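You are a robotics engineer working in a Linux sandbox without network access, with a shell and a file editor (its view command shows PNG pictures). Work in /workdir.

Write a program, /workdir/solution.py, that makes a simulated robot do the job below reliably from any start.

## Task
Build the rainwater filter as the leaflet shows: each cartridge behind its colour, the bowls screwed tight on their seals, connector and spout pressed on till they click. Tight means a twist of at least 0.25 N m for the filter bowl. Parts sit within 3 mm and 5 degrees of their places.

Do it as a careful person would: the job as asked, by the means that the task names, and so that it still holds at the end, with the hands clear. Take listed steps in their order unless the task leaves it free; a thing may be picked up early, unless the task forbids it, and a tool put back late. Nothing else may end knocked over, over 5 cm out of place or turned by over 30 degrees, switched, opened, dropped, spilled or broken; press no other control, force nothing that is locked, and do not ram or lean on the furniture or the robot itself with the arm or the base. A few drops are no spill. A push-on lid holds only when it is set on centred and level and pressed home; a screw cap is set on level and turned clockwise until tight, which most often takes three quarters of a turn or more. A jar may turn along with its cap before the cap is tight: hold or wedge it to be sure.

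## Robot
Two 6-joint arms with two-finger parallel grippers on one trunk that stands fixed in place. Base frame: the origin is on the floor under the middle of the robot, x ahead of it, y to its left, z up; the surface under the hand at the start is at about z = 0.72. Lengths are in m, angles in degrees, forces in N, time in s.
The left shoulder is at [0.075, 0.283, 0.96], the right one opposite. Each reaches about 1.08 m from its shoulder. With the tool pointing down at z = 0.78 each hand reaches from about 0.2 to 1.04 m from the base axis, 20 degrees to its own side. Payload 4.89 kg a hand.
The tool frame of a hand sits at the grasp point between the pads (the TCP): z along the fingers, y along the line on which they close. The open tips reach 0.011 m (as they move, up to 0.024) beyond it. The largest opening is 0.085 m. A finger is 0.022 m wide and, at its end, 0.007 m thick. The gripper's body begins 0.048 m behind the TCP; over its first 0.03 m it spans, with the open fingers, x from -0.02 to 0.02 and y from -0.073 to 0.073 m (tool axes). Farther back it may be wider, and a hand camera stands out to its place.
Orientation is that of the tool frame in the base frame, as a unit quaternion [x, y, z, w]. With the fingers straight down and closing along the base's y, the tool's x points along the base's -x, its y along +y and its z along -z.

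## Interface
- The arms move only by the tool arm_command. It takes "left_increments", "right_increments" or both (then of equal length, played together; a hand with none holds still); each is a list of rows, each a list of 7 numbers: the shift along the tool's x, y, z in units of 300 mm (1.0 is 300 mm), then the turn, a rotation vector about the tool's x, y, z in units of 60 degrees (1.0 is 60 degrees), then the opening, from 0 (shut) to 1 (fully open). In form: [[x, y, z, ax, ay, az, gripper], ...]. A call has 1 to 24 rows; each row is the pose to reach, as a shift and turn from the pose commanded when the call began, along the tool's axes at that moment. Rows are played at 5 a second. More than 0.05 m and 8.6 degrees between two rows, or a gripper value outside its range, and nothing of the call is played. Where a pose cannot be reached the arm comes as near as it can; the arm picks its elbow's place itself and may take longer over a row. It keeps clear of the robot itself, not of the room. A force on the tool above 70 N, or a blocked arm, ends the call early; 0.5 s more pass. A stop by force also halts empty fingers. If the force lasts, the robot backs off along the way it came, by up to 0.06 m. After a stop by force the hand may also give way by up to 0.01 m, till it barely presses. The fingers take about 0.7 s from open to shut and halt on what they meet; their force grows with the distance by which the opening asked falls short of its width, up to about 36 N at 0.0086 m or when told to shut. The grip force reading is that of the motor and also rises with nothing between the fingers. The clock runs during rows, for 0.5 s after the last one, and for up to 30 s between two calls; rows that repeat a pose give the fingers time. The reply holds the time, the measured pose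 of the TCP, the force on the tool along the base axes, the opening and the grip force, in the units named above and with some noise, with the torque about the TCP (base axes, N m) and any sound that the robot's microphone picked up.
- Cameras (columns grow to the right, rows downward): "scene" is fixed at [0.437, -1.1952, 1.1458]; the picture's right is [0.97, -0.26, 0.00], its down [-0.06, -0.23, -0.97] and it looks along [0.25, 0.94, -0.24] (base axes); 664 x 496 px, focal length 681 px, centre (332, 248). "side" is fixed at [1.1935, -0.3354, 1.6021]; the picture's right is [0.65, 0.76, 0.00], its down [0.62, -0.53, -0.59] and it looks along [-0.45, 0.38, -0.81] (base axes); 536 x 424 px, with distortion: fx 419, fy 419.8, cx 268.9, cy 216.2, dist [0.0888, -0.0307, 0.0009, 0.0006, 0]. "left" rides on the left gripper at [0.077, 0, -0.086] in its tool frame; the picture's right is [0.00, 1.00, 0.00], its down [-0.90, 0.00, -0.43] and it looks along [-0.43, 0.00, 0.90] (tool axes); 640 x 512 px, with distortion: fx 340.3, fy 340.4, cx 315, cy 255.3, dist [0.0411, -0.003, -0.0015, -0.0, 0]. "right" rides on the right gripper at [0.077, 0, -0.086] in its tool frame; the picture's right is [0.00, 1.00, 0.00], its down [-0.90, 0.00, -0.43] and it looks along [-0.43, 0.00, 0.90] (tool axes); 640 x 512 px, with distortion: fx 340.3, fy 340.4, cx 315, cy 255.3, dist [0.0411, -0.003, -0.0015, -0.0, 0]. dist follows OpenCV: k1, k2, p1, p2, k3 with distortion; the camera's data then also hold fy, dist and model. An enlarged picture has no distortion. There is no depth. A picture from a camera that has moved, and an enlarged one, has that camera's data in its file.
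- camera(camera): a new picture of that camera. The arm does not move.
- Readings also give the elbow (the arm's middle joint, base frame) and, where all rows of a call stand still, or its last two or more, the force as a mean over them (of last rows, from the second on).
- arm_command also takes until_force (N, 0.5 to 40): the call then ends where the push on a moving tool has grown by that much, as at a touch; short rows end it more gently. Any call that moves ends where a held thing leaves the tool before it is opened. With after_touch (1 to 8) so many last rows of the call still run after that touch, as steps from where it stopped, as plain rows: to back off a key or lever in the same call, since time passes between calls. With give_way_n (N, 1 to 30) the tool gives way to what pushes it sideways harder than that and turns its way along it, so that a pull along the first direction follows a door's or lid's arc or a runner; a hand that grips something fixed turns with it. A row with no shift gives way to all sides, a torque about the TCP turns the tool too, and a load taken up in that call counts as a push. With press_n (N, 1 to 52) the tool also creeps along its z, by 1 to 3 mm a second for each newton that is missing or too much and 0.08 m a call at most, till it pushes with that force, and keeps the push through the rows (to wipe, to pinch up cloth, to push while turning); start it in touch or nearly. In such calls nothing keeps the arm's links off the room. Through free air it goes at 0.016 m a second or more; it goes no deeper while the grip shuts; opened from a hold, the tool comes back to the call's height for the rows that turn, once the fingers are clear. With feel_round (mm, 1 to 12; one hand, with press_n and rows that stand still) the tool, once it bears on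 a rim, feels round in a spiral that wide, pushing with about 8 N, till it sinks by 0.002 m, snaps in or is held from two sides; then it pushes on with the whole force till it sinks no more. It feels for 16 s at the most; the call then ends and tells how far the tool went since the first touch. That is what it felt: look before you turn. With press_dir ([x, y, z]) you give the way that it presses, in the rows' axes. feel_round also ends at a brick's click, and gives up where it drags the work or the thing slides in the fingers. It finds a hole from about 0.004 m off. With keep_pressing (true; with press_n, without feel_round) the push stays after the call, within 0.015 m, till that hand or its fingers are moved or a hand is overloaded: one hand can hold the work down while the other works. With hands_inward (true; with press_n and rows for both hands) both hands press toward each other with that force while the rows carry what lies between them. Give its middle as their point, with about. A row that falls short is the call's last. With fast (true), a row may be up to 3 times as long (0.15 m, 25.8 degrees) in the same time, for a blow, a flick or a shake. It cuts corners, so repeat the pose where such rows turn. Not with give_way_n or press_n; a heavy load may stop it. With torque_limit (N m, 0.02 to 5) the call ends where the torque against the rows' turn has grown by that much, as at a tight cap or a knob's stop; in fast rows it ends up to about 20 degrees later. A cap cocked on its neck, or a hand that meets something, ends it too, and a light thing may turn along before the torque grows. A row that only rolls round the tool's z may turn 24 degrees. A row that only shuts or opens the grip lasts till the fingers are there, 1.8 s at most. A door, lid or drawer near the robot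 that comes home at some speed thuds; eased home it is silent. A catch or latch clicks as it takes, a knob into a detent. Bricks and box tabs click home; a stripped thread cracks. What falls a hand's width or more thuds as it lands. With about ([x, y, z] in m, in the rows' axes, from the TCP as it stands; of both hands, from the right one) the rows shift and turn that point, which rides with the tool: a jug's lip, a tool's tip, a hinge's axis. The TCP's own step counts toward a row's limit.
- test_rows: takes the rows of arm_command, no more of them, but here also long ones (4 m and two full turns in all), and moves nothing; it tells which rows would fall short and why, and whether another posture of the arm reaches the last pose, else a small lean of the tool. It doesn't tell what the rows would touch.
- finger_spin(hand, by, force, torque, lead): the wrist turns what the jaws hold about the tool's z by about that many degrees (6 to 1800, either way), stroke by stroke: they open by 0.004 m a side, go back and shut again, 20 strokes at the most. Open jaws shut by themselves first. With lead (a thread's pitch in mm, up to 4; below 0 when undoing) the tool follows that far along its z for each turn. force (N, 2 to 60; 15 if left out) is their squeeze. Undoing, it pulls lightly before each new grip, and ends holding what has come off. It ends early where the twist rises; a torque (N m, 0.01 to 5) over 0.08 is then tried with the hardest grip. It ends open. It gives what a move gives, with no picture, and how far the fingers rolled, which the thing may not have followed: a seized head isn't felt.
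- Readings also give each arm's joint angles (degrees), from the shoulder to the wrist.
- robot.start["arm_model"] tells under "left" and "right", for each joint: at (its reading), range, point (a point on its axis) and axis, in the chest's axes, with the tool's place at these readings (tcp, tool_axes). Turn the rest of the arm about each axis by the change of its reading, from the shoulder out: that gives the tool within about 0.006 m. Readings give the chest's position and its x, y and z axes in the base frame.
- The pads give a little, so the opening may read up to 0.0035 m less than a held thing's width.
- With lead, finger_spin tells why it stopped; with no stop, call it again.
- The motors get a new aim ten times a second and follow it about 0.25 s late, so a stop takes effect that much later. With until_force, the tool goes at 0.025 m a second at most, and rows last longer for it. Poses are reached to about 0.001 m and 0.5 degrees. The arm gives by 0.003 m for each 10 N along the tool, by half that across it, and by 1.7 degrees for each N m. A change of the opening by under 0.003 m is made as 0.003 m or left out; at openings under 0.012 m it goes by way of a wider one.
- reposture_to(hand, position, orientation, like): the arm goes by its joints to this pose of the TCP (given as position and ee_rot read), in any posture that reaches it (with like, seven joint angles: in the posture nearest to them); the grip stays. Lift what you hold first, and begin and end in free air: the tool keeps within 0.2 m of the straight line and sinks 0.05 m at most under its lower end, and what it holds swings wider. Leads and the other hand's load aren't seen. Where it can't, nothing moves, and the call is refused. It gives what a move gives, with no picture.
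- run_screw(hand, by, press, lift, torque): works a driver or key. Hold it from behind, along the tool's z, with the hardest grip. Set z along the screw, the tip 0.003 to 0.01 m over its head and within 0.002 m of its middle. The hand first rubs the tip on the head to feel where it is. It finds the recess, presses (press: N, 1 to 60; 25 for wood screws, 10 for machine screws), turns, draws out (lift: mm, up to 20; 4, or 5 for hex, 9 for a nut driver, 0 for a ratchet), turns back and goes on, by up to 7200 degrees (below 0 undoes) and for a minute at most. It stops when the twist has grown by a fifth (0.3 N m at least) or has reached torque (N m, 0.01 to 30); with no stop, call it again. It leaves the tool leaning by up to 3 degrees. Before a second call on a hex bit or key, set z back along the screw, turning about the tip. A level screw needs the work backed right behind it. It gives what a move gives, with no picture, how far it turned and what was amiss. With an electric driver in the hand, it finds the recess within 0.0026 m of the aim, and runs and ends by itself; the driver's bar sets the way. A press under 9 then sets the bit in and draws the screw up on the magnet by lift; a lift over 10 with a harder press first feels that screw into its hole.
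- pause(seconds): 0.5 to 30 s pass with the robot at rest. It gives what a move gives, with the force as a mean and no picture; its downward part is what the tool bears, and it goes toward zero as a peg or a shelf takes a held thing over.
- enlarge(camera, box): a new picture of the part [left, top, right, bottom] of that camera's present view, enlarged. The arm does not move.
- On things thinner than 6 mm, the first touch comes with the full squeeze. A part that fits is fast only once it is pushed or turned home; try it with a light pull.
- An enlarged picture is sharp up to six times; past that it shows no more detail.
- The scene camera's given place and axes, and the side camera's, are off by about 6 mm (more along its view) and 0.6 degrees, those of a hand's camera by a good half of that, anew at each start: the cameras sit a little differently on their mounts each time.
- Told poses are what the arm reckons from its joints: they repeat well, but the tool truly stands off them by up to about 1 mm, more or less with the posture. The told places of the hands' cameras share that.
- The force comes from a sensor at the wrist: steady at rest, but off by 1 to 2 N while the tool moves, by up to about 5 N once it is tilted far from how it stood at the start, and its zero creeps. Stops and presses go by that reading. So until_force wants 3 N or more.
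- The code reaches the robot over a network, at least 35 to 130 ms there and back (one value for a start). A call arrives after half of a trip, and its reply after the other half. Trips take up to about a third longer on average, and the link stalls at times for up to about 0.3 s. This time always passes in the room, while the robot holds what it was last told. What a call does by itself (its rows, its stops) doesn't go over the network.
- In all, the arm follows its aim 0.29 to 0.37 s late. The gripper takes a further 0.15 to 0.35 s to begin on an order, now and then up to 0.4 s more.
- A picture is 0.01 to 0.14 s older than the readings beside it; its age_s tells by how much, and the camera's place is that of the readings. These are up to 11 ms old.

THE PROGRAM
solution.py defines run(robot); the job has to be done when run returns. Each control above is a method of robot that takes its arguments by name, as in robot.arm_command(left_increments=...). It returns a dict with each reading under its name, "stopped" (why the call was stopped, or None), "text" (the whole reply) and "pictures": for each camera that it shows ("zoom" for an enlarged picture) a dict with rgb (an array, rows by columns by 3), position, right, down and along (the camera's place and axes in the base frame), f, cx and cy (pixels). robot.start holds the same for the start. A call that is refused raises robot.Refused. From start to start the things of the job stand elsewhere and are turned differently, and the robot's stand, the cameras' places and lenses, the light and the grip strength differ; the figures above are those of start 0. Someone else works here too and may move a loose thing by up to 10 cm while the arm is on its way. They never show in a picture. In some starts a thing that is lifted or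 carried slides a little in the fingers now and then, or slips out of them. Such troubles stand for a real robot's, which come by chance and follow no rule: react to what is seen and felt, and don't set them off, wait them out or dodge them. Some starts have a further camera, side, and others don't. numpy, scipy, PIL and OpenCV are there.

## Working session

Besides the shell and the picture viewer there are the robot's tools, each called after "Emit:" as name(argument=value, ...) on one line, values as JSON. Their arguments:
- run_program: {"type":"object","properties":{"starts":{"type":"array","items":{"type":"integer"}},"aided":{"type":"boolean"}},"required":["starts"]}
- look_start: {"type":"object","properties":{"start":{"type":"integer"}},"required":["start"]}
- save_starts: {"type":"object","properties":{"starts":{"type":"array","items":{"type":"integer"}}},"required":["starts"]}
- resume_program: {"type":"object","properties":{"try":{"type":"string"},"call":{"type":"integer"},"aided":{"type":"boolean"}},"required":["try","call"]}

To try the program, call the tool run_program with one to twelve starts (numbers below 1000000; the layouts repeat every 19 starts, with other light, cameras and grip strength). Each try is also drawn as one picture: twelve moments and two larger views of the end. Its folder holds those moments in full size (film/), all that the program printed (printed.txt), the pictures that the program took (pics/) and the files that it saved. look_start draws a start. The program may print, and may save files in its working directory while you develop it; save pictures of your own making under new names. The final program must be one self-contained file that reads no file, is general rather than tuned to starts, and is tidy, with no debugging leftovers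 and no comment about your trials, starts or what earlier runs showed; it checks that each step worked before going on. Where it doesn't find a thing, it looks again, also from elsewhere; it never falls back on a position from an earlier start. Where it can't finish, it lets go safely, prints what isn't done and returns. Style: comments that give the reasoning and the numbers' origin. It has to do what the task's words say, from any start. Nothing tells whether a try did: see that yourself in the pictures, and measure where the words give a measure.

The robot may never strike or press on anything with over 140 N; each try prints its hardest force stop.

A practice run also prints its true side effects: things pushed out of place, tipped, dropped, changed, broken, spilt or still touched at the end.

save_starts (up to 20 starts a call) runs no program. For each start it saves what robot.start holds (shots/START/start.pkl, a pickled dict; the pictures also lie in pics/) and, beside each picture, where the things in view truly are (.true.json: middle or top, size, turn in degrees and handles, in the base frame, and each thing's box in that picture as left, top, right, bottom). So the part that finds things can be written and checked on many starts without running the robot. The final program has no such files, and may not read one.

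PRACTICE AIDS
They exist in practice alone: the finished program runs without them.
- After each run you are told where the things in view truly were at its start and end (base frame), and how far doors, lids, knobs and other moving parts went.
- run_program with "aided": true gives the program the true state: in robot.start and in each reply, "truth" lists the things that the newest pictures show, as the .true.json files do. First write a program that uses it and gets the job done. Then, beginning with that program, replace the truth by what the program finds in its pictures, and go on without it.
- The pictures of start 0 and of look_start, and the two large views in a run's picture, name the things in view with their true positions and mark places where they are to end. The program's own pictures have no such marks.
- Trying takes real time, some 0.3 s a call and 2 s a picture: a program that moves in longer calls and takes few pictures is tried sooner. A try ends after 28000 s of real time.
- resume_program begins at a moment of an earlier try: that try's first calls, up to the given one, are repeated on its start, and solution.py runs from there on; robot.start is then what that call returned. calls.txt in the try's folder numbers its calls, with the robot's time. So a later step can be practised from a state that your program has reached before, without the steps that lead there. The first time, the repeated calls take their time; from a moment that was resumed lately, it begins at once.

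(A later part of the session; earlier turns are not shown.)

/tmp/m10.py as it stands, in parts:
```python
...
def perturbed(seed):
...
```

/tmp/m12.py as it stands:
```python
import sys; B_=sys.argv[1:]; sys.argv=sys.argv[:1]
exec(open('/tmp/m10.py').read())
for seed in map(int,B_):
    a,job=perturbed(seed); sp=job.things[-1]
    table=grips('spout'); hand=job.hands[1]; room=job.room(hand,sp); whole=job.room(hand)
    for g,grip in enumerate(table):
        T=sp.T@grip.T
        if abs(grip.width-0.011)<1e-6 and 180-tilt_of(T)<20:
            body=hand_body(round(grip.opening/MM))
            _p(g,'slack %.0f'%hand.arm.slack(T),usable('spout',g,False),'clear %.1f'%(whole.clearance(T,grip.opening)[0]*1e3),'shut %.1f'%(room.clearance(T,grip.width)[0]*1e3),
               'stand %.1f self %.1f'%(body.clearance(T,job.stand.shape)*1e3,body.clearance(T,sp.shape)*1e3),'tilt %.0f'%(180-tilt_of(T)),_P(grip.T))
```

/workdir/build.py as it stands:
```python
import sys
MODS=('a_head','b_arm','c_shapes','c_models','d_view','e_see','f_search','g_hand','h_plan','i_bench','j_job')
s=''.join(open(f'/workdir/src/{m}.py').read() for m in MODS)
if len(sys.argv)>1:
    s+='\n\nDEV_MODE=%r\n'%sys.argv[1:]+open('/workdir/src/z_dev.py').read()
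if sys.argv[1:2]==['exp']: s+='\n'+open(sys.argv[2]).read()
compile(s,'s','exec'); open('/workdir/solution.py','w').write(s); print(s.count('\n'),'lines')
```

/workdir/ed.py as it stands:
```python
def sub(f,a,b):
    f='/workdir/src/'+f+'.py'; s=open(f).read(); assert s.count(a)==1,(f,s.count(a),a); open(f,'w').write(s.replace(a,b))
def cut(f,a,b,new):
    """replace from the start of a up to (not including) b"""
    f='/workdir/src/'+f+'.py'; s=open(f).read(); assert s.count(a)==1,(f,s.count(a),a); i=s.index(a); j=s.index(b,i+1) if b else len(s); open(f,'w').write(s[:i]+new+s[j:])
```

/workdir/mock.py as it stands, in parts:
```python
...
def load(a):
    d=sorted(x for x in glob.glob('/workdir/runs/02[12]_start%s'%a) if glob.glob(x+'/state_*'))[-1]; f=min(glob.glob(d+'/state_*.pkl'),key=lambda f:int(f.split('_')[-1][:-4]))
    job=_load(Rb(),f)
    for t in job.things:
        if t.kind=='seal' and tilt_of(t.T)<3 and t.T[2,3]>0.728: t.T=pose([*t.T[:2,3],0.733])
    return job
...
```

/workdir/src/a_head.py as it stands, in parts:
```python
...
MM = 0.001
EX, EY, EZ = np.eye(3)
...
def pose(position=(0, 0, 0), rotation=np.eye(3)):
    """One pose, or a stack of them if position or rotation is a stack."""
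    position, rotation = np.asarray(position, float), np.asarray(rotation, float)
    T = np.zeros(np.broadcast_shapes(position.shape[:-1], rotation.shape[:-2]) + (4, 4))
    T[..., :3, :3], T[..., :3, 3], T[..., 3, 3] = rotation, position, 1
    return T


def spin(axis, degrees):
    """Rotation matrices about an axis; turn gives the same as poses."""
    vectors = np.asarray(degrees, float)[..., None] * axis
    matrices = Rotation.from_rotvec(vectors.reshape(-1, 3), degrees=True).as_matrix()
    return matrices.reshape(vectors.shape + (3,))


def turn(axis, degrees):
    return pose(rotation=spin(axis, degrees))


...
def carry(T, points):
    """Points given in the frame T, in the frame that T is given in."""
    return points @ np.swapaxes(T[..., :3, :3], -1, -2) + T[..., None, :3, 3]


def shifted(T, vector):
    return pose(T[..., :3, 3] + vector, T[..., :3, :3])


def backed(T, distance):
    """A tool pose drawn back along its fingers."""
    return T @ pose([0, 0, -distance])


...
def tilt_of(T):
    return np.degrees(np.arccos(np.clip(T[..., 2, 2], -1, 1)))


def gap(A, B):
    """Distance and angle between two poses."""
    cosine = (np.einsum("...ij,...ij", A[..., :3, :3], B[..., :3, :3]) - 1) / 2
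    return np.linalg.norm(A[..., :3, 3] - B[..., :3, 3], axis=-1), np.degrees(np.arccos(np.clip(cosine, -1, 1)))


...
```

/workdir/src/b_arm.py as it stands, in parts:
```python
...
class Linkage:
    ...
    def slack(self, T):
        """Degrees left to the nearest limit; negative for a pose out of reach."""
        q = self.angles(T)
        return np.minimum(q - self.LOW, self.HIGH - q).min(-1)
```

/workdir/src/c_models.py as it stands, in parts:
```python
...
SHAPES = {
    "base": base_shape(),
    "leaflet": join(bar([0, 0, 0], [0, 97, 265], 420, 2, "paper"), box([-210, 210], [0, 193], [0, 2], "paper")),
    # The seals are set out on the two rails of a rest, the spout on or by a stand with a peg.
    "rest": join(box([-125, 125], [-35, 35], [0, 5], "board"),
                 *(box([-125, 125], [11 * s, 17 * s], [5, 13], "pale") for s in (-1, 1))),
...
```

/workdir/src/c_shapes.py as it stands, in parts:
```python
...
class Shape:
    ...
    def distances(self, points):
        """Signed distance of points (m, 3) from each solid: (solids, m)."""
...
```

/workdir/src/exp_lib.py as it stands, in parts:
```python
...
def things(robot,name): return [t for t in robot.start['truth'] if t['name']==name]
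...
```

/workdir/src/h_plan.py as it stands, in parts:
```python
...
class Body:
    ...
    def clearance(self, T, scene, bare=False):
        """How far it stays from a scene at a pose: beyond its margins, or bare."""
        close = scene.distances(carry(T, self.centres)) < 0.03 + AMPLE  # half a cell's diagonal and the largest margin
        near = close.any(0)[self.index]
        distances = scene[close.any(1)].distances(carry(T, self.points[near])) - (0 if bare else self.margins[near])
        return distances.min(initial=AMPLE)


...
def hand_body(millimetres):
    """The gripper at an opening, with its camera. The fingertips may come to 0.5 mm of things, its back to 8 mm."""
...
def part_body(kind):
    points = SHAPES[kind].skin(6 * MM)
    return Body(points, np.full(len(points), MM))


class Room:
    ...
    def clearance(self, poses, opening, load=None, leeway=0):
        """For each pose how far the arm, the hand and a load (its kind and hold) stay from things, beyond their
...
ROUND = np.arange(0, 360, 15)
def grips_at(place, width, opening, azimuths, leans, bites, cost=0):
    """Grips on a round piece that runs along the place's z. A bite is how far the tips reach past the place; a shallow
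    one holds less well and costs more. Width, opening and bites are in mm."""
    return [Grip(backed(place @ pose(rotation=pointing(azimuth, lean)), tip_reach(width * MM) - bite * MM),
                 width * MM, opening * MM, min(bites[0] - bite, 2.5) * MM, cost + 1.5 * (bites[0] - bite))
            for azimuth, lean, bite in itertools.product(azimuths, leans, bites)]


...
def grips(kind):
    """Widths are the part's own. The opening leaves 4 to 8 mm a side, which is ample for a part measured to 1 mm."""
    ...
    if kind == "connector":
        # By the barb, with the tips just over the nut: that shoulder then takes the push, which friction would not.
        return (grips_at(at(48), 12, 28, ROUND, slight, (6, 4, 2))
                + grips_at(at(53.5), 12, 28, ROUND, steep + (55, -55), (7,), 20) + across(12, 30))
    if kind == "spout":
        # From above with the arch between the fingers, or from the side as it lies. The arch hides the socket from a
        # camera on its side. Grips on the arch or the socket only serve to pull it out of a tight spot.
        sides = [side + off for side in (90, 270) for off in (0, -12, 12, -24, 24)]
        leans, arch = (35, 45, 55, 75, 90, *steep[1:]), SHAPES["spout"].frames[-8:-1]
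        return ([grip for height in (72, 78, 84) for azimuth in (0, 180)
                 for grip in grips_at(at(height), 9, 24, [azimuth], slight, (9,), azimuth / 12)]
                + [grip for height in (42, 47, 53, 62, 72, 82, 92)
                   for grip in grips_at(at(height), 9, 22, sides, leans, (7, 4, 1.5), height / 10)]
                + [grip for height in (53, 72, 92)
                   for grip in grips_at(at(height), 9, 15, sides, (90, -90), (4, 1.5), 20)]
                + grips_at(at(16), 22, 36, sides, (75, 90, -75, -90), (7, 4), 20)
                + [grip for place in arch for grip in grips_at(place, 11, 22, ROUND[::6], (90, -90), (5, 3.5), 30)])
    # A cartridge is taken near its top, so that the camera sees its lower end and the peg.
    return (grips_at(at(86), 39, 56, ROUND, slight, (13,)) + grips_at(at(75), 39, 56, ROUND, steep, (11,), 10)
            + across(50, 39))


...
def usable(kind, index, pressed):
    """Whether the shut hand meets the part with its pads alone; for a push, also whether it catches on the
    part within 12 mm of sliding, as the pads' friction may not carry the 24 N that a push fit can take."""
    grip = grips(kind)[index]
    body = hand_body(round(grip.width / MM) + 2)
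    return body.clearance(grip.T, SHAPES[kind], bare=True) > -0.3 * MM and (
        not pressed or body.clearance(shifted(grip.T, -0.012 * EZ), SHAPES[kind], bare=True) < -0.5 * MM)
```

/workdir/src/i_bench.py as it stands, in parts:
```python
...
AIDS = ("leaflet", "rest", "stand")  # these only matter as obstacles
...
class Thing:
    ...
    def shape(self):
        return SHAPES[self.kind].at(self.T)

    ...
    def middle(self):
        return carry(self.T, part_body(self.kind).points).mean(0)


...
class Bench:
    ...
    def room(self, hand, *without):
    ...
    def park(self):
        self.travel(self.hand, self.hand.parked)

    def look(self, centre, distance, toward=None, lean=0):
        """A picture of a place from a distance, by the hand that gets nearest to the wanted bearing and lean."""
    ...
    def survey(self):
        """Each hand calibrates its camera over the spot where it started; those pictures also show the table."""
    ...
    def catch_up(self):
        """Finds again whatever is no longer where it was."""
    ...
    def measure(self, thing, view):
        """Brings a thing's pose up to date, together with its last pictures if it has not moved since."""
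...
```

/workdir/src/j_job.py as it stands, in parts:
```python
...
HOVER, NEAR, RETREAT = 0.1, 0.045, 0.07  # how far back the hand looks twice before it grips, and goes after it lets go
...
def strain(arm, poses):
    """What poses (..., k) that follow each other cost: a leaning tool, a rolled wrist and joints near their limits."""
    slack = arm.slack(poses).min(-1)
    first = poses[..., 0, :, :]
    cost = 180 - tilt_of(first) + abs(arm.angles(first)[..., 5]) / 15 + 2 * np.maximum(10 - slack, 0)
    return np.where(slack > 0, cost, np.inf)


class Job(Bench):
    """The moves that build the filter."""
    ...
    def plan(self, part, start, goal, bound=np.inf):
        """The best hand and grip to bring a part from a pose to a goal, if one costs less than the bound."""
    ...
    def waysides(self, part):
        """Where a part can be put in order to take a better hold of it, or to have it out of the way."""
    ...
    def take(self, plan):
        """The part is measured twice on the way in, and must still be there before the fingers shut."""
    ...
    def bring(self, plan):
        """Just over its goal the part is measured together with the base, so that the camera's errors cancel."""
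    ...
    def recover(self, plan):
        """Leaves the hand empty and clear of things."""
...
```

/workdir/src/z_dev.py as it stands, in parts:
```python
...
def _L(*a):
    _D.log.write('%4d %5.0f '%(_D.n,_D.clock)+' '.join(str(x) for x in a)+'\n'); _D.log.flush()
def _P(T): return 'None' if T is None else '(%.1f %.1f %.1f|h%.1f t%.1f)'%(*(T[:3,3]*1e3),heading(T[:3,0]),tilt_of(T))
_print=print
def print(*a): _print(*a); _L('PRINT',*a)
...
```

```bash
cd /workdir; pkill -f m10.py; grep -h "PLAN spout" runs/02[3-8]_*/log.txt | awk '{print $10,$11,$12,$13,$14,$15,$16,$17}' | sort | uniq -c | sort -rn | head -40; grep -h "PLAN spout" runs/02[3-8]_*/log.txt | head -3; cat o1.txt o2.txt | cut -c1-200 | tail -22
```

```text
      9 cost 181 grip (-0.0 -16.7 58.7|h-90.0 t135.0) way
      3 cost 108 grip (2.2 -10.2 61.9|h-78.0 t145.0) way
      2 cost 116 grip (2.2 10.2 61.9|h78.0 t145.0) way
      1 cost 58 grip (4.9 -23.1 53.0|h-78.0 t90.0) way
      1 cost 56 grip (4.9 -23.1 53.0|h-78.0 t90.0) way
      1 cost 50 grip (0.0 23.6 92.0|h90.0 t90.0) way
      1 cost 411 grip (0.0 23.6 53.0|h90.0 t90.0) way
      1 cost 392 grip (0.0 19.4 75.6|h90.0 t125.0) way
      1 cost 382 grip (4.3 20.0 58.8|h-102.0 t120.0) way
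      1 cost 382 grip (4.0 18.9 60.6|h78.0 t125.0) way
      1 cost 375 grip (0.0 16.7 58.7|h90.0 t135.0) way
      1 cost 371 grip (0.0 19.4 75.6|h90.0 t125.0) way
      1 cost 37 grip (-0.0 -20.8 16.0|h-90.0 t90.0) way
      1 cost 362 grip (0.0 20.8 16.0|h90.0 t90.0) way
      1 cost 350 grip (0.0 23.6 92.0|h-90.0 t90.0) way
      1 cost 348 grip (4.2 -19.7 21.4|h102.0 t105.0) way
      1 cost 341 grip (0.0 22.8 68.1|h90.0 t105.0) way
      1 cost 337 grip (-0.0 -20.8 16.0|h-90.0 t90.0) way
      1 cost 331 grip (4.2 -19.7 21.4|h102.0 t105.0) way
      1 cost 326 grip (0.0 23.6 53.0|h90.0 t90.0) way
      1 cost 325 grip (0.0 20.8 16.0|h90.0 t90.0) way
      1 cost 311 grip (0.0 19.4 60.6|h90.0 t125.0) way
      1 cost 301 grip (-0.0 -16.7 58.7|h-90.0 t135.0) way
      1 cost 300 grip (-0.0 -13.6 91.4|h-90.0 t145.0) way
      1 cost 299 grip (0.0 19.4 60.6|h90.0 t125.0) way
      1 cost 289 grip (-0.0 -23.6 53.0|h-90.0 t90.0) way
      1 cost 286 grip (0.0 20.5 58.8|h-90.0 t120.0) way
      1 cost 271 grip (0.0 19.4 60.6|h90.0 t125.0) way
      1 cost 263 grip (-0.0 -19.4 60.6|h-90.0 t125.0) way
      1 cost 260 grip (-3.6 -17.1 66.7|h-102.0 t105.0) way
      1 cost 25 grip (-0.0 -23.6 53.0|h-90.0 t90.0) way
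      1 cost 248 grip (-6.0 -13.6 63.4|h-114.0 t125.0) way
      1 cost 234 grip (-2.2 0.0 88.0|h-0.0 t172.0) way
      1 cost 233 grip (-2.2 0.0 94.0|h-0.0 t172.0) way
      1 cost 229 grip (-6.6 0.0 98.8|h-0.0 t156.0) way
      1 cost 212 grip (-2.2 0.0 88.0|h180.0 t172.0) way
      1 cost 211 grip (-6.6 0.0 98.8|h180.0 t156.0) way
      1 cost 204 grip (-4.3 20.0 53.8|h-78.0 t120.0) way
      1 cost 171 grip (-0.0 -16.7 63.7|h-90.0 t135.0) way
      1 cost 158 grip (2.7 -12.6 65.8|h-78.0 t135.0) way
 375   714 PLAN spout (867.4 -134.6 748.0|h20.7 t100.7) right cost 204 grip (-4.3 20.0 53.8|h-78.0 t120.0) way press final
 382   726 PLAN spout (871.0 -131.6 742.1|h18.4 t98.1) right cost 50 grip (0.0 23.6 92.0|h90.0 t90.0) way set (693.8 -298.0 733.4|h30.0 t94.0)
 405   787 PLAN spout (693.3 -297.9 733.4|h29.6 t94.0) right cost 155 grip (0.0 19.4 60.6|h90.0 t125.0) way press final
0 206 base(706.8 -55.2 720.6|h-96.5 t0.0) spout(836.5 -231.5 733.4|h12.1 t94.0)  con:r24(0,0) spo:r311(49,45)>base-20 spo:r123(45,45) spo:r105(35,35) cpu 8
1 198 base(781.0 51.2 720.0|h-31.0 t0.0) spout(897.8 -116.0 733.4|h-135.5 t94.0)  con:r25(0,0) spo:r328(13,13)>set t76 spo:r266(39,55)>base0 t3 spo:r114(35,35) cpu 84
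2 206 base(732.4 0.2 720.6|h-5.5 t0.0) spout(834.8 -138.5 732.0|h99.0 t0.0)  con:r22(0,0) spo:r178(8,8)>base0 t4 spo:r119(35,35) cpu 10
3 205 base(733.1 111.9 719.7|h173.2 t0.0) spout(770.5 -81.6 732.0|h-95.6 t0.0)  con:r181(45,45) spo:r138(0,0)>base0 spo:r111(35,35) cpu 9
4 204 base(678.4 -14.1 719.5|h33.0 t0.0) spout(897.9 -222.7 733.4|h-179.9 t94.0)  con:r22(0,0) spo:r345(49,45)>stand-60 t97 spo:r193(11,11)>base0 t5 spo:l129(35,35) cpu 109
5 203 base(758.6 -8.9 719.0|h60.4 t0.0) spout(912.7 -246.6 733.4|h144.8 t94.0)  con:r23(0,0) spo:r358(49,45)>stand-60 t89 spo:r203(16,16)>base0 t4 spo:l125(35,35) cpu 100
6 198 base(762.6 54.3 720.0|h34.2 t0.0) spout(939.9 -149.0 733.4|h155.7 t94.0)  con:r22(0,0) spo:r380(13,13)>set t63 spo:l301(39,55)>base0 spo:l115(35,35) cpu 72
7 208 base(777.6 9.7 719.5|h175.2 t0.0) spout(846.8 -120.8 732.0|h4.2 t0.0)  con:r220(0,0)>set t5 con:l214(55,55) spo:r173(0,0)>base-20 spo:r111(35,35) spo:r113(35,35) cpu 13
8 203 base(783.5 7.2 719.0|h-117.6 t0.0) spout(888.1 -198.7 732.0|h-67.0 t0.0)  con:r196(45,45) spo:r140(0,0)>base0 spo:r110(35,35) cpu 7
9 197 base(751.6 -57.2 720.3|h-46.6 t0.0) spout(955.3 -301.6 733.4|h-27.6 t94.0)  con:r26(0,0) spo:r299(49,45)>stand90 t81 spo:r147(0,0)>base20 spo:r115(35,35) spo:r113(35,35) cpu 89
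10 204 base(640.5 6.3 719.5|h107.2 t0.0) spout(799.7 -194.9 733.4|h52.2 t94.0)  con:r27(0,0) spo:r276(19,75)>base0 t5 spo:r110(35,35) cpu 12
100 204 base(671.8 54.1 719.5|h-84.6 t0.0) spout(840.5 -79.4 733.4|h-144.0 t94.0)  con:r24(0,0) < no hand can b> < missed> < missed> < missed> < missed> < missed> < missed> < missed> < missed> < misse
101 195 base(685.0 23.5 720.9|h46.9 t0.0) spout(848.9 -189.9 733.4|h11.1 t94.0)  con:r22(0,0) spo:r300(49,45)>base0 t6 spo:l127(35,35) cpu 13
102 197 base(782.7 -154.2 720.3|h-152.0 t0.0) spout(901.3 -310.1 733.4|h-6.2 t94.0)  con:r69(8,8) spo:r274(34,60)>base0 spo:r115(35,35) cpu 9
103 199 base(697.3 19.3 719.7|h0.3 t0.0) spout(897.9 -202.0 732.0|h165.4 t0.0)  con:r21(0,0) spo:r195(0,0)>stand0 t137 spo:r180(11,11)>base0 t5 spo:r120(35,35) cpu 149
104 203 base(760.4 -13.3 719.0|h-13.3 t0.0) spout(888.1 -198.7 732.0|h179.0 t0.0)  con:r23(0,0) spo:r216(0,0)>stand120 t58 spo:r192(8,8)>base0 t3 spo:r118(35,35) cpu 68
105 195 base(687.1 44.3 720.9|h51.9 t0.0) spout(874.4 -101.5 733.4|h-159.8 t94.0)  con:r22(0,0) spo:l308(19,75)>base0 t5 spo:l112(35,35) cpu 12
106 199 base(726.9 -79.3 719.7|h-2.7 t0.0) spout(897.9 -202.0 732.0|h-131.1 t0.0)  con:r22(0,0) spo:r169(0,0)>base0 t3 spo:r121(35,35) cpu 9
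107 191 base(767.7 4.7 720.2|h-17.5 t0.0) spout(834.0 -192.6 733.4|h-146.1 t94.0)  con:r23(0,0) spo:r380(22,75)>base-20 t3 spo:r151(45,45) spo:r117(35,35) cpu 8
108 190 base(780.0 41.6 719.4|h-25.4 t0.0) spout(947.6 -180.6 733.4|h44.0 t94.0)  con:r24(0,0) spo:r427(13,13)>set t145 spo:r361(49,45)>stand90 t40 spo:r213(16,16)>base0 spo:r115(35,35) cpu 194
109 199 base(731.7 -33.5 719.7|h0.9 t0.0) spout(893.3 -143.1 733.4|h100.7 t94.0)  con:r22(0,0) spo:r290(34,60)>base0 spo:r121(35,35) cpu 8
```

```bash
cd /workdir; cat > /tmp/e.py <<'E'
from ed import *
sub('h_plan','''        leans, arch = (35, 45, 55, 75, 90, *steep[1:]), SHAPES["spout"].frames[-8:-1]
''','''        leans = (35, 45, 55, 75, 90, *steep[1:])
        # Flat pads on the arch stand 11 mm apart, 26 mm from its middle. It lies on the table with a slope of 4 degrees,
        # and is so thin that the fingers have to come square to the table.
        arch = [(side, pose(np.array([27.6 - 26 * x, 0, 100.2 + 26 * z]) * MM, spin(EX, -4 * side) @ spin(EY, bend)))
                for side in (-1, 1) for bend in (30, 60, 90, 120, 150) for x, z in [spin(EZ, bend)[:2, 0]]]
''')
sub('h_plan','''                + [grip for place in arch for grip in grips_at(place, 11, 22, ROUND[::6], (90, -90), (5, 3.5), 30)])''',
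'''                + [grip for side, place in arch for lean in (90, -90)
                   for grip in grips_at(place, 11, 22, [-side * lean], [lean], (5, 3.5), 60)])''')
E
PYTHONPATH=. python3 /tmp/e.py; python3 /tmp/m12.py 100; timeout 500 python3 /tmp/m10.py 100 1
```

```text
2144 slack 26 True clear 0.3 shut 0.0 stand 6.6 self 3.8 tilt 0 (5.1 -20.1 111.8|h173.1 t86.0)
2145 slack 26 True clear 1.8 shut 1.5 stand 6.6 self 3.9 tilt 0 (5.1 -21.6 111.7|h173.1 t86.0)
2146 slack 26 True clear 0.3 shut 0.0 stand 6.6 self 3.8 tilt 0 (5.1 -20.1 111.8|h-6.9 t86.0)
2147 slack 26 True clear 1.8 shut 1.5 stand 6.6 self 3.9 tilt 0 (5.1 -21.6 111.7|h-6.9 t86.0)
2148 slack 28 True clear -0.3 shut -0.7 stand 10.9 self 3.6 tilt 0 (14.6 -20.1 121.3|h177.7 t86.0)
2149 slack 28 True clear 1.2 shut 0.8 stand 10.9 self 3.6 tilt 0 (14.6 -21.6 121.2|h177.7 t86.0)
2150 slack 28 True clear -0.3 shut -0.7 stand 10.9 self 3.6 tilt 0 (14.6 -20.1 121.3|h-2.3 t86.0)
2151 slack 28 True clear 1.2 shut 0.8 stand 10.9 self 3.6 tilt 0 (14.6 -21.6 121.2|h-2.3 t86.0)
2152 slack 21 True clear -0.6 shut -0.9 stand 9.7 self 3.6 tilt 0 (27.6 -20.1 124.8|h-180.0 t86.0)
2153 slack 21 True clear 0.9 shut 0.6 stand 9.8 self 3.6 tilt 0 (27.6 -21.6 124.7|h-180.0 t86.0)
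2154 slack 32 True clear -0.6 shut -0.9 stand 9.7 self 3.6 tilt 0 (27.6 -20.1 124.8|h0.0 t86.0)
2155 slack 32 True clear 0.9 shut 0.6 stand 9.8 self 3.6 tilt 0 (27.6 -21.6 124.7|h0.0 t86.0)
2156 slack -9 True clear -0.3 shut -0.7 stand 5.6 self 3.6 tilt 0 (40.6 -20.1 121.3|h-177.7 t86.0)
2157 slack -9 True clear 1.2 shut 0.8 stand 5.6 self 3.6 tilt 0 (40.6 -21.6 121.2|h-177.7 t86.0)
2158 slack 37 True clear -0.3 shut -0.7 stand 5.6 self 3.6 tilt 0 (40.6 -20.1 121.3|h2.3 t86.0)
2159 slack 37 True clear 1.2 shut 0.8 stand 5.6 self 3.6 tilt 0 (40.6 -21.6 121.2|h2.3 t86.0)
2160 slack 21 True clear 0.3 shut 0.0 stand 1.8 self 3.8 tilt 0 (50.1 -20.1 111.8|h-173.1 t86.0)
2161 slack 21 True clear 1.8 shut 1.5 stand 1.9 self 3.9 tilt 0 (50.1 -21.6 111.7|h-173.1 t86.0)
2162 slack 41 True clear 0.3 shut 0.0 stand 1.8 self 3.8 tilt 0 (50.1 -20.1 111.8|h6.9 t86.0)
2163 slack 41 True clear 1.8 shut 1.5 stand 1.9 self 3.9 tilt 0 (50.1 -21.6 111.7|h6.9 t86.0)
100 204 base(671.8 54.1 719.5|h-84.6 t0.0) spout(840.5 -79.4 733.4|h-144.0 t94.0)  con:r24(0,0) spo:r350(0,0)>set t64 spo:r257(39,55)>base0 spo:r105(35,35) cpu 72
```

```bash
cd /workdir; cat > /tmp/e.py <<'E'
from ed import *
cut('h_plan','''        # Flat pads on the arch''','''        return ([grip for height in (72''','''        # Flat pads on the arch stand 11 mm apart, 26 mm from its middle. It lies with a slope of 4 degrees, and so
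        # low that the fingers have to come square to the table.
        bends = pose(np.array([27.6, 0, 100.2]) * MM) @ turn(EY, (30, 60, 90, 120, 150)) @ pose(-26 * MM * EX)
        arch = [(side, pose(T[:3, 3], spin(EX, -4 * side) @ T[:3, :3])) for side in (-1, 1) for T in bends]
''')
E
PYTHONPATH=. python3 /tmp/e.py; python3 /tmp/m12.py 100 | head -3
cat > /tmp/x1.py <<'E'
def experiment(robot):
    job=Job(robot); job.survey(); job.catch_up(); sp=job.things[-1]
    _us=usable
    for wanted in ((20,35),(40,60)):
        globals()['usable']=lambda kind,g,pressed: _us(kind,g,pressed) and abs(grips(kind)[g].width-0.011)<1e-6 and wanted[0]<grips(kind)[g].T[0,3]*1e3<wanted[1]
        job.crowded={}; plan=None
        for stop in job.waysides(sp):
            if gap(stop.T,sp.T)[0]>0.08 and not stop.on and (plan:=job.plan(sp,sp.T,stop)): break
        _L('EXP plan',plan and (_P(plan.grip.T),_P(plan.goal.T)))
        if not plan: continue
        try:
            job.take(plan); job.bring(plan); job.measure(sp,job.look(sp.middle,0.2)); _L('EXP landed',_P(sp.T),'wanted',_P(plan.goal.T)); _print('landed',_P(sp.T),_P(plan.goal.T))
        except Trouble as t: print(t); job.recover(plan); job.catch_up()
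    job.park()
E
python3 build.py exp /tmp/x1.py
```

```text
2144 slack 26 True clear 0.3 shut 0.0 stand 6.6 self 3.8 tilt 0 (5.1 -20.1 111.8|h173.1 t86.0)
2145 slack 26 True clear 1.8 shut 1.5 stand 6.6 self 3.9 tilt 0 (5.1 -21.6 111.7|h173.1 t86.0)
2146 slack 26 True clear 0.3 shut 0.0 stand 6.6 self 3.8 tilt 0 (5.1 -20.1 111.8|h-6.9 t86.0)
2278 lines
```

Emit:
run_program(starts=[196,198], aided=true)

```text
start 196: the program ran to its end; ended at 131 s after 52 calls; force stops 0; side effects: none; picture: runs/029_start196/film.png
truly, at the start (base frame, m): filter base middle [0.688, -0.062, 0.754], turned -107.0 degrees; bowl seal middle [0.644, -0.318, 0.735], turned -92.0 degrees; white cartridge middle [0.939, 0.123, 0.77], turned -90.0 degrees; bowl seal middle [0.729, -0.321, 0.735], turned -92.0 degrees; blue cartridge middle [0.6, 0.199, 0.77], turned -94.0 degrees; bowl seal middle [0.814, -0.324, 0.735], turned -92.0 degrees; black cartridge middle [0.725, 0.169, 0.77], turned -82.0 degrees; filter bowl middle [0.651, 0.322, 0.78], turned -150.0 degrees; filter bowl middle [0.75, 0.309, 0.78], turned -115.0 degrees; filter bowl middle [0.876, 0.322, 0.78], turned -81.0 degrees; hose connector middle [0.986, -0.372, 0.748], turned -155.0 degrees; swivel spout middle [0.887, -0.225, 0.728], turned 36.0 degrees; seal rest middle [0.729, -0.321, 0.726], turned -2.0 degrees; spout stand middle [0.893, -0.206, 0.735], turned -92.0 degrees
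truly, at the end (base frame, m): filter base middle [0.688, -0.062, 0.754], turned -107.0 degrees; bowl seal middle [0.644, -0.318, 0.735], turned -92.0 degrees; white cartridge middle [0.939, 0.123, 0.77], turned -90.0 degrees; bowl seal middle [0.729, -0.321, 0.735], turned -92.0 degrees; blue cartridge middle [0.6, 0.199, 0.77], turned -94.0 degrees; bowl seal middle [0.814, -0.324, 0.735], turned -92.0 degrees; black cartridge middle [0.725, 0.169, 0.77], turned -82.0 degrees; filter bowl middle [0.651, 0.322, 0.78], turned -150.0 degrees; filter bowl middle [0.75, 0.309, 0.78], turned -115.0 degrees; filter bowl middle [0.876, 0.322, 0.78], turned -81.0 degrees; hose connector middle [0.986, -0.372, 0.748], turned -155.0 degrees; swivel spout middle [0.823, -0.038, 0.728], turned 180.0 degrees
landed (847.0 -104.3 733.4|h-179.7 t94.0) (847.7 -104.0 733.4|h180.0 t94.0)

start 198: the program ran to its end; ended at 129 s after 54 calls; force stops 0; side effects: none; picture: runs/029_start198/film.png
truly, at the start (base frame, m): filter base middle [0.754, 0.038, 0.754], turned 31.0 degrees; bowl seal middle [0.591, -0.35, 0.735], turned -90.0 degrees; white cartridge middle [0.868, 0.263, 0.77], turned -102.0 degrees; bowl seal middle [0.676, -0.351, 0.735], turned -90.0 degrees; blue cartridge middle [0.603, 0.254, 0.77], turned -80.0 degrees; bowl seal middle [0.761, -0.352, 0.735], turned -90.0 degrees; black cartridge middle [0.716, 0.235, 0.77], turned -131.0 degrees; filter bowl middle [0.603, 0.349, 0.78], turned -80.0 degrees; filter bowl middle [0.748, 0.316, 0.78], turned -72.0 degrees; filter bowl middle [0.85, 0.384, 0.78], turned -91.0 degrees; hose connector middle [0.922, -0.452, 0.748], turned 177.0 degrees; swivel spout middle [0.891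, -0.343, 0.728], turned 58.0 degrees; seal rest middle [0.676, -0.351, 0.726], turned 0.0 degrees; spout stand middle [0.89, -0.2, 0.735], turned -90.0 degrees
truly, at the end (base frame, m): filter base middle [0.754, 0.038, 0.754], turned 31.0 degrees; bowl seal middle [0.591, -0.35, 0.735], turned -90.0 degrees; white cartridge middle [0.868, 0.263, 0.77], turned -102.0 degrees; bowl seal middle [0.676, -0.351, 0.735], turned -90.0 degrees; blue cartridge middle [0.603, 0.254, 0.77], turned -80.0 degrees; bowl seal middle [0.761, -0.352, 0.735], turned -90.0 degrees; black cartridge middle [0.716, 0.235, 0.77], turned -131.0 degrees; filter bowl middle [0.603, 0.349, 0.78], turned -80.0 degrees; filter bowl middle [0.748, 0.316, 0.78], turned -72.0 degrees; filter bowl middle [0.85, 0.384, 0.78], turned -91.0 degrees; hose connector middle [0.922, -0.452, 0.748], turned 177.0 degrees; swivel spout middle [0.832, -0.358, 0.728], turned 151.0 degrees
landed (821.8 -427.6 733.4|h151.5 t94.0) (820.1 -426.4 733.4|h150.0 t94.0)
```

```bash
cd /workdir; for s in 196 198; do grep -n -A40 "EXP plan" runs/029_start$s/log.txt | cut -c1-200 | grep -v camera | head -42; done
```

```text
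97:  30    83 EXP plan None
98:  30    83 EXP plan ('(50.1 21.6 111.7|h-6.9 t86.0)', '(847.7 -104.0 733.4|h180.0 t94.0)')
99-  31    94    . r 19  (936.4 -249.4 846.2|h96.6 t179.0) w22.4 F [-0.4  0.8  0. ] Tz0.01 cpu6.4 
101-  32    94       refine spout [32] rating 0.58 moved [ 0.2 -0.2 -0.3] (828.2 -186.6 733.4|h36.8 t94.0) err [0.  0.2 0.8] yaw 0.8 tilt 94.0
102-  32    94       refine spout [32] rating 0.59 moved [ 0.1 -0.1 -0.3] (828.2 -186.5 733.4|h36.8 t94.0) err [-0.   0.2  0.8] yaw 0.8 tilt 94.0
103-  32    94       refine spout [32, 30, 28] rating 0.59 moved [-0.1  0.1  0. ] (828.1 -186.4 733.4|h36.7 t94.0) err [-0.3  0.2  0.8] yaw 0.7 tilt 94.0
104-  32    94       refine seal [32] rating 0.79 moved [ 0.9 -1.3  0. ] (814.8 -323.7 733.0|h-1.0 t0.0) err [0.8 0.3 0.2] yaw 0.0 tilt 0.0
105-  32    94       refine stand [32] rating 0.72 moved [ 0.9 -1.4  0. ] (893.3 -205.6 720.0|h-1.0 t0.0) err [ 0.3  0.4 -0.2] yaw 0.0 tilt 0.0
106-  33    97    . r 6  (935.7 -247.8 792.0|h96.6 t179.9) w22.4 F [0.1 0.3 0.1] Tz0.00  
108-  34    97       refine spout [34] rating 0.53 moved [ 0.6 -0.4  0. ] (828.7 -186.9 733.4|h36.6 t94.0) err [ 0.3 -0.3  0.8] yaw 0.6 tilt 94.0
109-  34    97       refine spout [34] rating 0.55 moved [2.7 1.  0. ] (830.8 -185.4 733.4|h34.9 t94.0) err [ 1.2 -0.6  0.8] yaw -1.1 tilt 94.0
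110-  34    97       refine spout [34, 32, 30] rating 0.55 moved [-2.6 -1.3  0. ] (828.2 -186.7 733.4|h36.7 t94.0) err [-0.1  0.   0.8] yaw 0.7 tilt 94.0
111-  35    99    . r 3  (935.8 -247.9 787.0|h96.6 t179.8) w22.4 F [0.  0.3 0.4] Tz0.01  
112-  36   102    . r 13 {'until_force': 4} (936.1 -247.3 746.1|h96.6 t179.9) w22.4 F [ 0.   0.7 -0.1] Tz-0.01  
114-  38   104    . r 1  (936.2 -247.4 746.3|h96.6 t179.9) w10.9 F [ 0.   0.1 -0.2] Tz0.01  
115-  39   105    . r 1  (936.2 -247.4 746.3|h96.6 t179.9) w10.9 F [-0.3  0.1  0.1] Tz0.01  
116-  40   107    . r 6  (936.4 -247.4 785.4|h96.6 t179.9) w10.9 F [-0.4  0.7 -0.6] Tz-0.03  
117-  41   110    . r 13  (867.7 -91.9 800.1|h178.9 t179.8) w10.9 F [ 0.2  0.5 -0.4] Tz0.02  
118-  42   113    . r 12  (797.5 8.9 786.2|h-120.3 t179.7) w10.9 F [ 0.4  0.2 -0.3] Tz0.02  
120-  44   113    . enlarge right 
121-  44   113   hold spout q0.18 w111 moved [ 0.7  1.2 -1.7] (847.8 -103.1 771.1|h179.8 t93.3) err [ 0.8  0.8 -0.7] yaw -0.2 tilt 94.0
122-  45   115    . r 3  (796.9 8.2 775.1|h-120.2 t179.3) w10.9 F [-0.1  0.5 -0.4] Tz0.02  
123-  46   118    . r 12 {'until_force': 4} (796.9 8.3 745.5|h-120.2 t179.3) w10.9 F [ 0.4  0.7 -0.5] Tz0.01  stopped in row 11 (right hand): TOUCH; the commanded pose now lies on the row's line, as f
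124-  47   119    . r 1  (796.8 8.3 745.6|h-120.2 t179.3) w15.7 F [0.7 1.  0.4] Tz0.01  
125-  48   120    . r 1  (796.9 8.3 745.6|h-120.2 t179.3) w15.7 F [0.6 1.2 0.3] Tz0.01  
126-  49   122    . r 8  (797.5 8.5 815.9|h-120.2 t179.3) w15.7 F [0.3 0.6 0. ] Tz-0.02  
127-  50   125    . r 8  (828.8 -39.4 822.5|h-153.5 t179.7) w85.1 F [-0.1  0.6 -0.1] Tz-0.02  
129-  51   125       refine spout [51] rating 0.63 moved [-0.7 -0.3  0. ] (847.0 -104.3 733.4|h-179.7 t94.0) err [-0.5 -0.7  0.8] yaw 0.3 tilt 94.0
130-  51   125       refine spout [51] rating 0.63 moved [-0.7 -0.3  0. ] (847.0 -104.3 733.4|h-179.7 t94.0) err [-0.5 -0.7  0.8] yaw 0.3 tilt 94.0
131-  51   125 EXP landed (847.0 -104.3 733.4|h-179.7 t94.0) wanted (847.7 -104.0 733.4|h180.0 t94.0)
132-  52   131    . r 24  (412.5 -468.9 1150.2|h150.0 t169.9) w85.1 F [-0.2  1.2  0.7] Tz-0.03  
133-  52   131 END real 373 cpu 35
104:  33    88 EXP plan None
105:  33    88 EXP plan ('(50.1 21.6 111.7|h-6.9 t86.0)', '(820.1 -426.4 733.4|h150.0 t94.0)')
106-  34    98    . r 18  (945.4 -345.9 846.7|h117.5 t179.0) w22.0 F [-0.3  0.5 -0.4] Tz0.00 cpu6.1 
108-  35    98       refine spout [35] rating 0.60 moved [-0.2 -1.  -1.1] (821.6 -329.3 733.4|h58.7 t94.0) err [-0.7  0.1  0.8] yaw 0.7 tilt 94.0
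109-  35    98       refine spout [35] rating 0.60 moved [-0.2 -1.  -1.1] (821.5 -329.3 733.4|h58.7 t94.0) err [-0.7  0.1  0.8] yaw 0.7 tilt 94.0
110-  35    98       refine spout [35, 33, 31] rating 0.57 moved [ 0.2  0.4 -0. ] (821.7 -328.9 733.4|h58.2 t94.0) err [-0.6  0.1  0.8] yaw 0.2 tilt 94.0
111-  36   100    . r 6  (943.6 -346.0 792.1|h118.2 t179.7) w22.0 F [-0.3  0.  -1. ] Tz0.03  
113-  37   100       refine spout [37] rating 0.52 moved [-0.3 -0.5  0. ] (821.5 -329.4 733.4|h58.6 t94.0) err [-0.8 -0.   0.8] yaw 0.6 tilt 94.0
114-  37   100       refine spout [37] rating 0.51 moved [2.2 3.3 0. ] (823.9 -325.6 733.4|h55.7 t94.0) err [0.9 0.3 0.8] yaw -2.3 tilt 94.0
115-  37   100       refine spout [37, 35, 33] rating 0.56 moved [0.2 0.4 0. ] (821.7 -329.0 733.4|h58.3 t94.0) err [-0.6 -0.   0.8] yaw 0.3 tilt 94.0
116-  38   102    . r 3  (943.7 -345.9 787.0|h118.2 t179.7) w22.0 F [-0.7 -0.1 -0.1] Tz0.04  
117-  39   105    . r 13 {'until_force': 4} (943.8 -346.0 745.9|h118.2 t179.7) w22.0 F [-0.7 -0.7 -0.4] Tz0.00  
119-  41   106    . r 1  (943.8 -345.9 745.8|h118.2 t179.7) w10.8 F [-0.3 -0.2  0.2] Tz0.01  
120-  42   108    . r 1  (943.8 -345.9 745.8|h118.2 t179.7) w10.8 F [-0.2 -0.2 -0.1] Tz0.02  
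121-  43   109    . r 6  (944.1 -345.8 785.9|h118.2 t180.0) w10.8 F [-0.6  0.2 -1.4] Tz0.01  
122-  44   113    . r 16  (833.2 -303.6 785.9|h-150.1 t179.6) w10.8 F [-0.6  0.1 -1.7] Tz0.02  
124-  46   113    . enlarge right 
125-  46   113   hold spout q0.19 w100 moved [ 1.1  0.8 -3.1] (821.4 -425.7 770.6|h150.0 t93.1) err [0.4 0.4 0.9] yaw -1.0 tilt 91.0
126-  47   115    . r 3  (832.3 -304.2 774.6|h-150.1 t179.3) w10.8 F [ 0.   0.1 -1.6] Tz0.00  
127-  48   118    . r 12 {'until_force': 4} (832.4 -304.2 744.3|h-150.2 t179.3) w10.8 F [-0.8 -0.1  0.4] Tz0.03  stopped in row 11 (right hand): TOUCH; the commanded pose now lies on the row's line, a
128-  49   119    . r 1  (832.4 -304.2 744.3|h-150.2 t179.3) w16.4 F [-0.7 -0.5  0.2] Tz0.03  
129-  50   120    . r 1  (832.4 -304.2 744.3|h-150.2 t179.3) w16.4 F [-0.7 -0.3  0.3] Tz0.03  
130-  51   122    . r 8  (832.2 -303.4 814.7|h-150.2 t179.3) w16.4 F [-0.1  0.3 -1.6] Tz0.00  
131-  52   124    . r 7  (835.8 -362.0 822.8|h-175.6 t179.7) w85.3 F [ 0.   0.3 -0.4] Tz0.03  
133-  53   124       refine spout [53] rating 0.59 moved [ 1.6 -1.2  0. ] (821.7 -427.6 733.4|h151.5 t94.0) err [-0.1 -0.2  0.8] yaw 0.5 tilt 94.0
134-  53   124       refine spout [53] rating 0.59 moved [ 1.7 -1.2  0. ] (821.8 -427.6 733.4|h151.5 t94.0) err [-0.1 -0.2  0.8] yaw 0.5 tilt 94.0
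135-  53   124 EXP landed (821.8 -427.6 733.4|h151.5 t94.0) wanted (820.1 -426.4 733.4|h150.0 t94.0)
136-  54   129    . r 19  (412.3 -470.3 1148.8|h150.2 t170.1) w85.3 F [ 0.1  0.6 -1.2] Tz-0.02  
137-  54   129 END real 369 cpu 37
```

```bash
cd /workdir; cat > /tmp/m13.py <<'E'
import sys; sys.argv=sys.argv[:1]; __name__='x'
exec(open('/workdir/mock.py').read())
job=load(198); sp=job.things[-1]; print(_P(sp.T))
hand=job.hands[1]; room=job.room(hand,sp); whole=job.room(hand)
for g,grip in enumerate(grips('spout')):
    T=sp.T@grip.T
    if abs(grip.width-0.011)<1e-6 and 180-tilt_of(T)<20:
        print(g,'slack %.0f'%hand.arm.slack(np.stack([T,backed(T,HOVER)])).min(),usable('spout',g,False),'clear %.1f'%(whole.clearance(T,grip.opening)[0]*1e3),'shut %.1f'%(room.clearance(T,grip.width)[0]*1e3),_P(grip.T))
E
python3 /tmp/m13.py; grep -n "spout" runs/029_start198/log.txt | head -20 | cut -c1-170
```

```text
(821.6 -327.8 734.6|h57.8 t94.6)
2164 slack 26 True clear 0.0 shut -0.3 (5.1 20.1 111.8|h-173.1 t86.0)
2165 slack 26 True clear 1.5 shut 1.2 (5.1 21.6 111.7|h-173.1 t86.0)
2166 slack -5 True clear 0.0 shut -0.3 (5.1 20.1 111.8|h6.9 t86.0)
2167 slack -5 True clear 1.5 shut 1.2 (5.1 21.6 111.7|h6.9 t86.0)
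2168 slack 21 True clear -0.8 shut -1.1 (14.6 20.1 121.3|h-177.7 t86.0)
2169 slack 20 True clear 0.7 shut 0.4 (14.6 21.6 121.2|h-177.7 t86.0)
2170 slack 21 True clear -0.8 shut -1.1 (14.6 20.1 121.3|h2.3 t86.0)
2171 slack 20 True clear 0.7 shut 0.4 (14.6 21.6 121.2|h2.3 t86.0)
2172 slack 15 True clear -1.4 shut -1.7 (27.6 20.1 124.8|h180.0 t86.0)
2173 slack 15 True clear 0.1 shut -0.2 (27.6 21.6 124.7|h180.0 t86.0)
2174 slack 15 True clear -1.4 shut -1.7 (27.6 20.1 124.8|h-0.0 t86.0)
2175 slack 15 True clear 0.1 shut -0.2 (27.6 21.6 124.7|h-0.0 t86.0)
2176 slack 13 True clear -1.3 shut -1.6 (40.6 20.1 121.3|h177.7 t86.0)
2177 slack 12 True clear 0.2 shut -0.1 (40.6 21.6 121.2|h177.7 t86.0)
2178 slack 13 True clear -1.3 shut -1.6 (40.6 20.1 121.3|h-2.3 t86.0)
2179 slack 12 True clear 0.2 shut -0.1 (40.6 21.6 121.2|h-2.3 t86.0)
2180 slack 14 True clear -0.7 shut -0.9 (50.1 20.1 111.8|h173.1 t86.0)
2181 slack 13 True clear 0.8 shut 0.6 (50.1 21.6 111.7|h173.1 t86.0)
2182 slack 14 True clear -0.7 shut -0.9 (50.1 20.1 111.8|h-6.9 t86.0)
2183 slack 13 True clear 0.8 shut 0.6 (50.1 21.6 111.7|h-6.9 t86.0)
88:  29    78   seek spout
93:  33    88       refine spout [31, 33] rating 0.09 moved [ 7.6 -2.   0. ] (897.1 -202.5 732.0|h97.4 t0.0) err [  3.  164.5  69.9] yaw 39.4 tilt 94.0
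94:  33    88       refine spout [31, 33] rating 0.08 moved [ 8.4 -1.  -0. ] (897.9 -201.5 732.0|h87.9 t0.0) err [  7.8 165.6  69.9] yaw 29.9 tilt 94.0
95:  33    88       refine spout [33, 31] rating 0.57 moved [2.3 1.8 0. ] (821.8 -328.7 733.4|h58.0 t94.0) err [-0.6 -0.1  0.8] yaw -0.0 tilt 94.0
96:  33    88       refine spout [33, 31] rating 0.58 moved [ -0.2   4.7 -12.5] (821.8 -328.3 734.5|h57.8 t94.6) err [-0.7  0.1  0.9] yaw -0.2 tilt 94.0
97:  33    88       refine spout [33, 31] rating 0.26 moved [ 1.3 -0.7  0. ] (818.3 -341.2 733.4|h-83.5 t94.0) err [ -4.6 -14.8   0.8] yaw -141.5 tilt 94.0
98:  33    88       refine spout [33, 31] rating 0.24 moved [-1.5 -0.8 -5.6] (818.0 -341.3 741.4|h-82.9 t97.6) err [ -5.1 -14.3   4.9] yaw -140.9 tilt 94.0
99:  33    88       refine spout [33, 31] rating 0.16 moved [ 5.1 -4.2  0. ] (932.1 -397.2 733.4|h58.5 t94.0) err [-2.4  0.8  0.8] yaw 0.5 tilt 94.0
100:  33    88       refine spout [33, 31] rating 0.18 moved [-0.5 -0.   0. ] (919.0 -393.0 733.4|h-124.7 t94.0) err [-39.9 -32.5   0.8] yaw 177.3 tilt 94.0
101:  33    88       refine spout [33, 31] rating 0.21 moved [ 1.3 -1.3  4.1] (855.8 -281.8 751.1|h-124.7 t102.1) err [4.4 5.1 8.3] yaw 177.3 tilt 94.0
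102:  33    88       refine spout [33, 31] rating 0.25 moved [ -2.6   0.7 -10. ] (874.4 -264.9 737.0|h-139.0 t94.9) err [ 8.3 12.7  2.8] yaw 163.0 tilt 94.0
103:  33    88   find spout True (821.8 -328.3 734.5|h57.8 t94.6) err [-0.7  0.1  0.9] yaw -0.2 tilt 94.0
108:  35    98       refine spout [35] rating 0.60 moved [-0.2 -1.  -1.1] (821.6 -329.3 733.4|h58.7 t94.0) err [-0.7  0.1  0.8] yaw 0.7 tilt 94.0
109:  35    98       refine spout [35] rating 0.60 moved [-0.2 -1.  -1.1] (821.5 -329.3 733.4|h58.7 t94.0) err [-0.7  0.1  0.8] yaw 0.7 tilt 94.0
110:  35    98       refine spout [35, 33, 31] rating 0.57 moved [ 0.2  0.4 -0. ] (821.7 -328.9 733.4|h58.2 t94.0) err [-0.6  0.1  0.8] yaw 0.2 tilt 94.0
113:  37   100       refine spout [37] rating 0.52 moved [-0.3 -0.5  0. ] (821.5 -329.4 733.4|h58.6 t94.0) err [-0.8 -0.   0.8] yaw 0.6 tilt 94.0
114:  37   100       refine spout [37] rating 0.51 moved [2.2 3.3 0. ] (823.9 -325.6 733.4|h55.7 t94.0) err [0.9 0.3 0.8] yaw -2.3 tilt 94.0
115:  37   100       refine spout [37, 35, 33] rating 0.56 moved [0.2 0.4 0. ] (821.7 -329.0 733.4|h58.3 t94.0) err [-0.6 -0.   0.8] yaw 0.3 tilt 94.0
125:  46   113   hold spout q0.19 w100 moved [ 1.1  0.8 -3.1] (821.4 -425.7 770.6|h150.0 t93.1) err [0.4 0.4 0.9] yaw -1.0 tilt 91.0
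133:  53   124       refine spout [53] rating 0.59 moved [ 1.6 -1.2  0. ] (821.7 -427.6 733.4|h151.5 t94.0) err [-0.1 -0.2  0.8] yaw 0.5 tilt 94.0
```

```bash
cd /workdir; cat > /tmp/m14.py <<'E'
import sys; B_=sys.argv[1:]; sys.argv=sys.argv[:1]
exec(open('/tmp/m10.py').read())
table=grips('spout'); G=np.array([g.T for g in table]); bad=0
for seed in range(int(B_[0]),int(B_[0])+int(B_[1])):
    a,job=perturbed(seed); sp=job.things[-1]; ok=False
    for t in job.things[:-1]:
        if t.kind not in AIDS+('base',): t.sure=False; t.T=None
    for hand in job.hands[::-1]:
        room=job.room(hand,sp); whole=job.room(hand); T=sp.T@G
        ps=np.stack([T,backed(T,NEAR/2),backed(T,NEAR),backed(T,HOVER),shifted(T,0.04*EZ)],-3); c=strain(hand.arm,ps)
        for g in np.argsort(c):
            if c[g]==np.inf: break
            grip=table[g]
            if usable('spout',g,False) and whole.clearance(ps[g,0],grip.opening)[0]>0 and whole.clearance(ps[g,1:4],grip.opening).min()>-MM and room.clearance(ps[g,0],grip.width)[0]>0: ok=True; break
        if ok: break
    if not ok: _p(seed,a,'NO PICK',_P(sp.T),'stand',_P(job.stand.T),flush=True)
_p('done')
E
(timeout 500 python3 /tmp/m14.py 200 150 > o1.txt &  timeout 500 python3 /tmp/m14.py 400 150 > o2.txt; wait); cat o1.txt o2.txt
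```

```text
241 198 NO PICK (941.3 -226.3 733.4|h-74.6 t94.0) stand (889.1 -200.7 720.0|h0.0 t0.0)
done
427 208 NO PICK (906.9 -105.4 733.4|h98.2 t94.0) stand (846.8 -120.8 720.0|h0.0 t0.0)
447 198 NO PICK (956.4 -205.1 733.4|h-88.4 t94.0) stand (889.1 -200.7 720.0|h0.0 t0.0)
469 190 NO PICK (898.6 -222.4 733.4|h130.8 t94.0) stand (910.1 -157.0 720.0|h0.0 t0.0)
517 201 NO PICK (857.1 -255.7 733.4|h110.0 t94.0) stand (882.4 -196.3 720.0|h0.0 t0.0)
done
```

```bash
cd /workdir; cat > /tmp/m15.py <<'E'
import sys; B_=sys.argv[1:]; sys.argv=sys.argv[:1]
exec(open('/tmp/m10.py').read())
from PIL import Image,ImageDraw
im=Image.new('RGB',(1200,800),'white'); d=ImageDraw.Draw(im)
table=grips('spout')
for k,seed in enumerate(map(int,B_)):
    a,job=perturbed(seed); sp=job.things[-1]
    for t in job.things:
        if t.kind not in AIDS+('base','spout'): t.sure=False; t.T=None; continue
        for p in carry(t.T,part_body(t.kind).points): 
            u,v=200-(p[1]-sp.middle[1])*1000,200-(p[0]-sp.middle[0])*1000
            if 0<u<400 and 0<v<400: d.point((u+400*(k%3),v+400*(k//3)),'red' if t is sp else 'black')
    _p(seed,{t.kind:round(t.shape.distances(carry(sp.T,part_body('spout').points)).min()*1e3) for t in job.things[:-1] if t.T is not None})
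    for hand in job.hands:
        room=job.room(hand,sp); whole=job.room(hand); L=[]
        for g,grip in enumerate(table):
            T=sp.T@grip.T; ps=np.stack([T,backed(T,NEAR/2),backed(T,NEAR),backed(T,HOVER),shifted(T,0.04*EZ)])
            sl=hand.arm.slack(ps).min()
            if sl>0 and T[2,2]<-0.8 and usable('spout',g,False):
                L.append((round(whole.clearance(T,grip.opening)[0]*1e3,1),round(hand_body(round(grip.opening/MM)).clearance(T,whole.scene)*1e3,1),g,round(sl),_P(grip.T)))
        _p('  ',hand.side,sorted(L)[::-1][:3])
im.save('/workdir/v/a.png')
E
python3 /tmp/m15.py 241 427 447 469 517
```

```text
241 {'base': 248, 'leaflet': 35, 'rest': 170, 'stand': 15}
   left []
   right []Traceback (most recent call last):
  File "/tmp/m15.py", line 10, in <module>
    for p in carry(t.T,part_body(t.kind).points):
             ~~~~~^^^^^^^^^^^^^^^^^^^^^^^^^^^^^^
  File "a_head", line 70, in carry
TypeError: 'NoneType' object is not subscriptable
```

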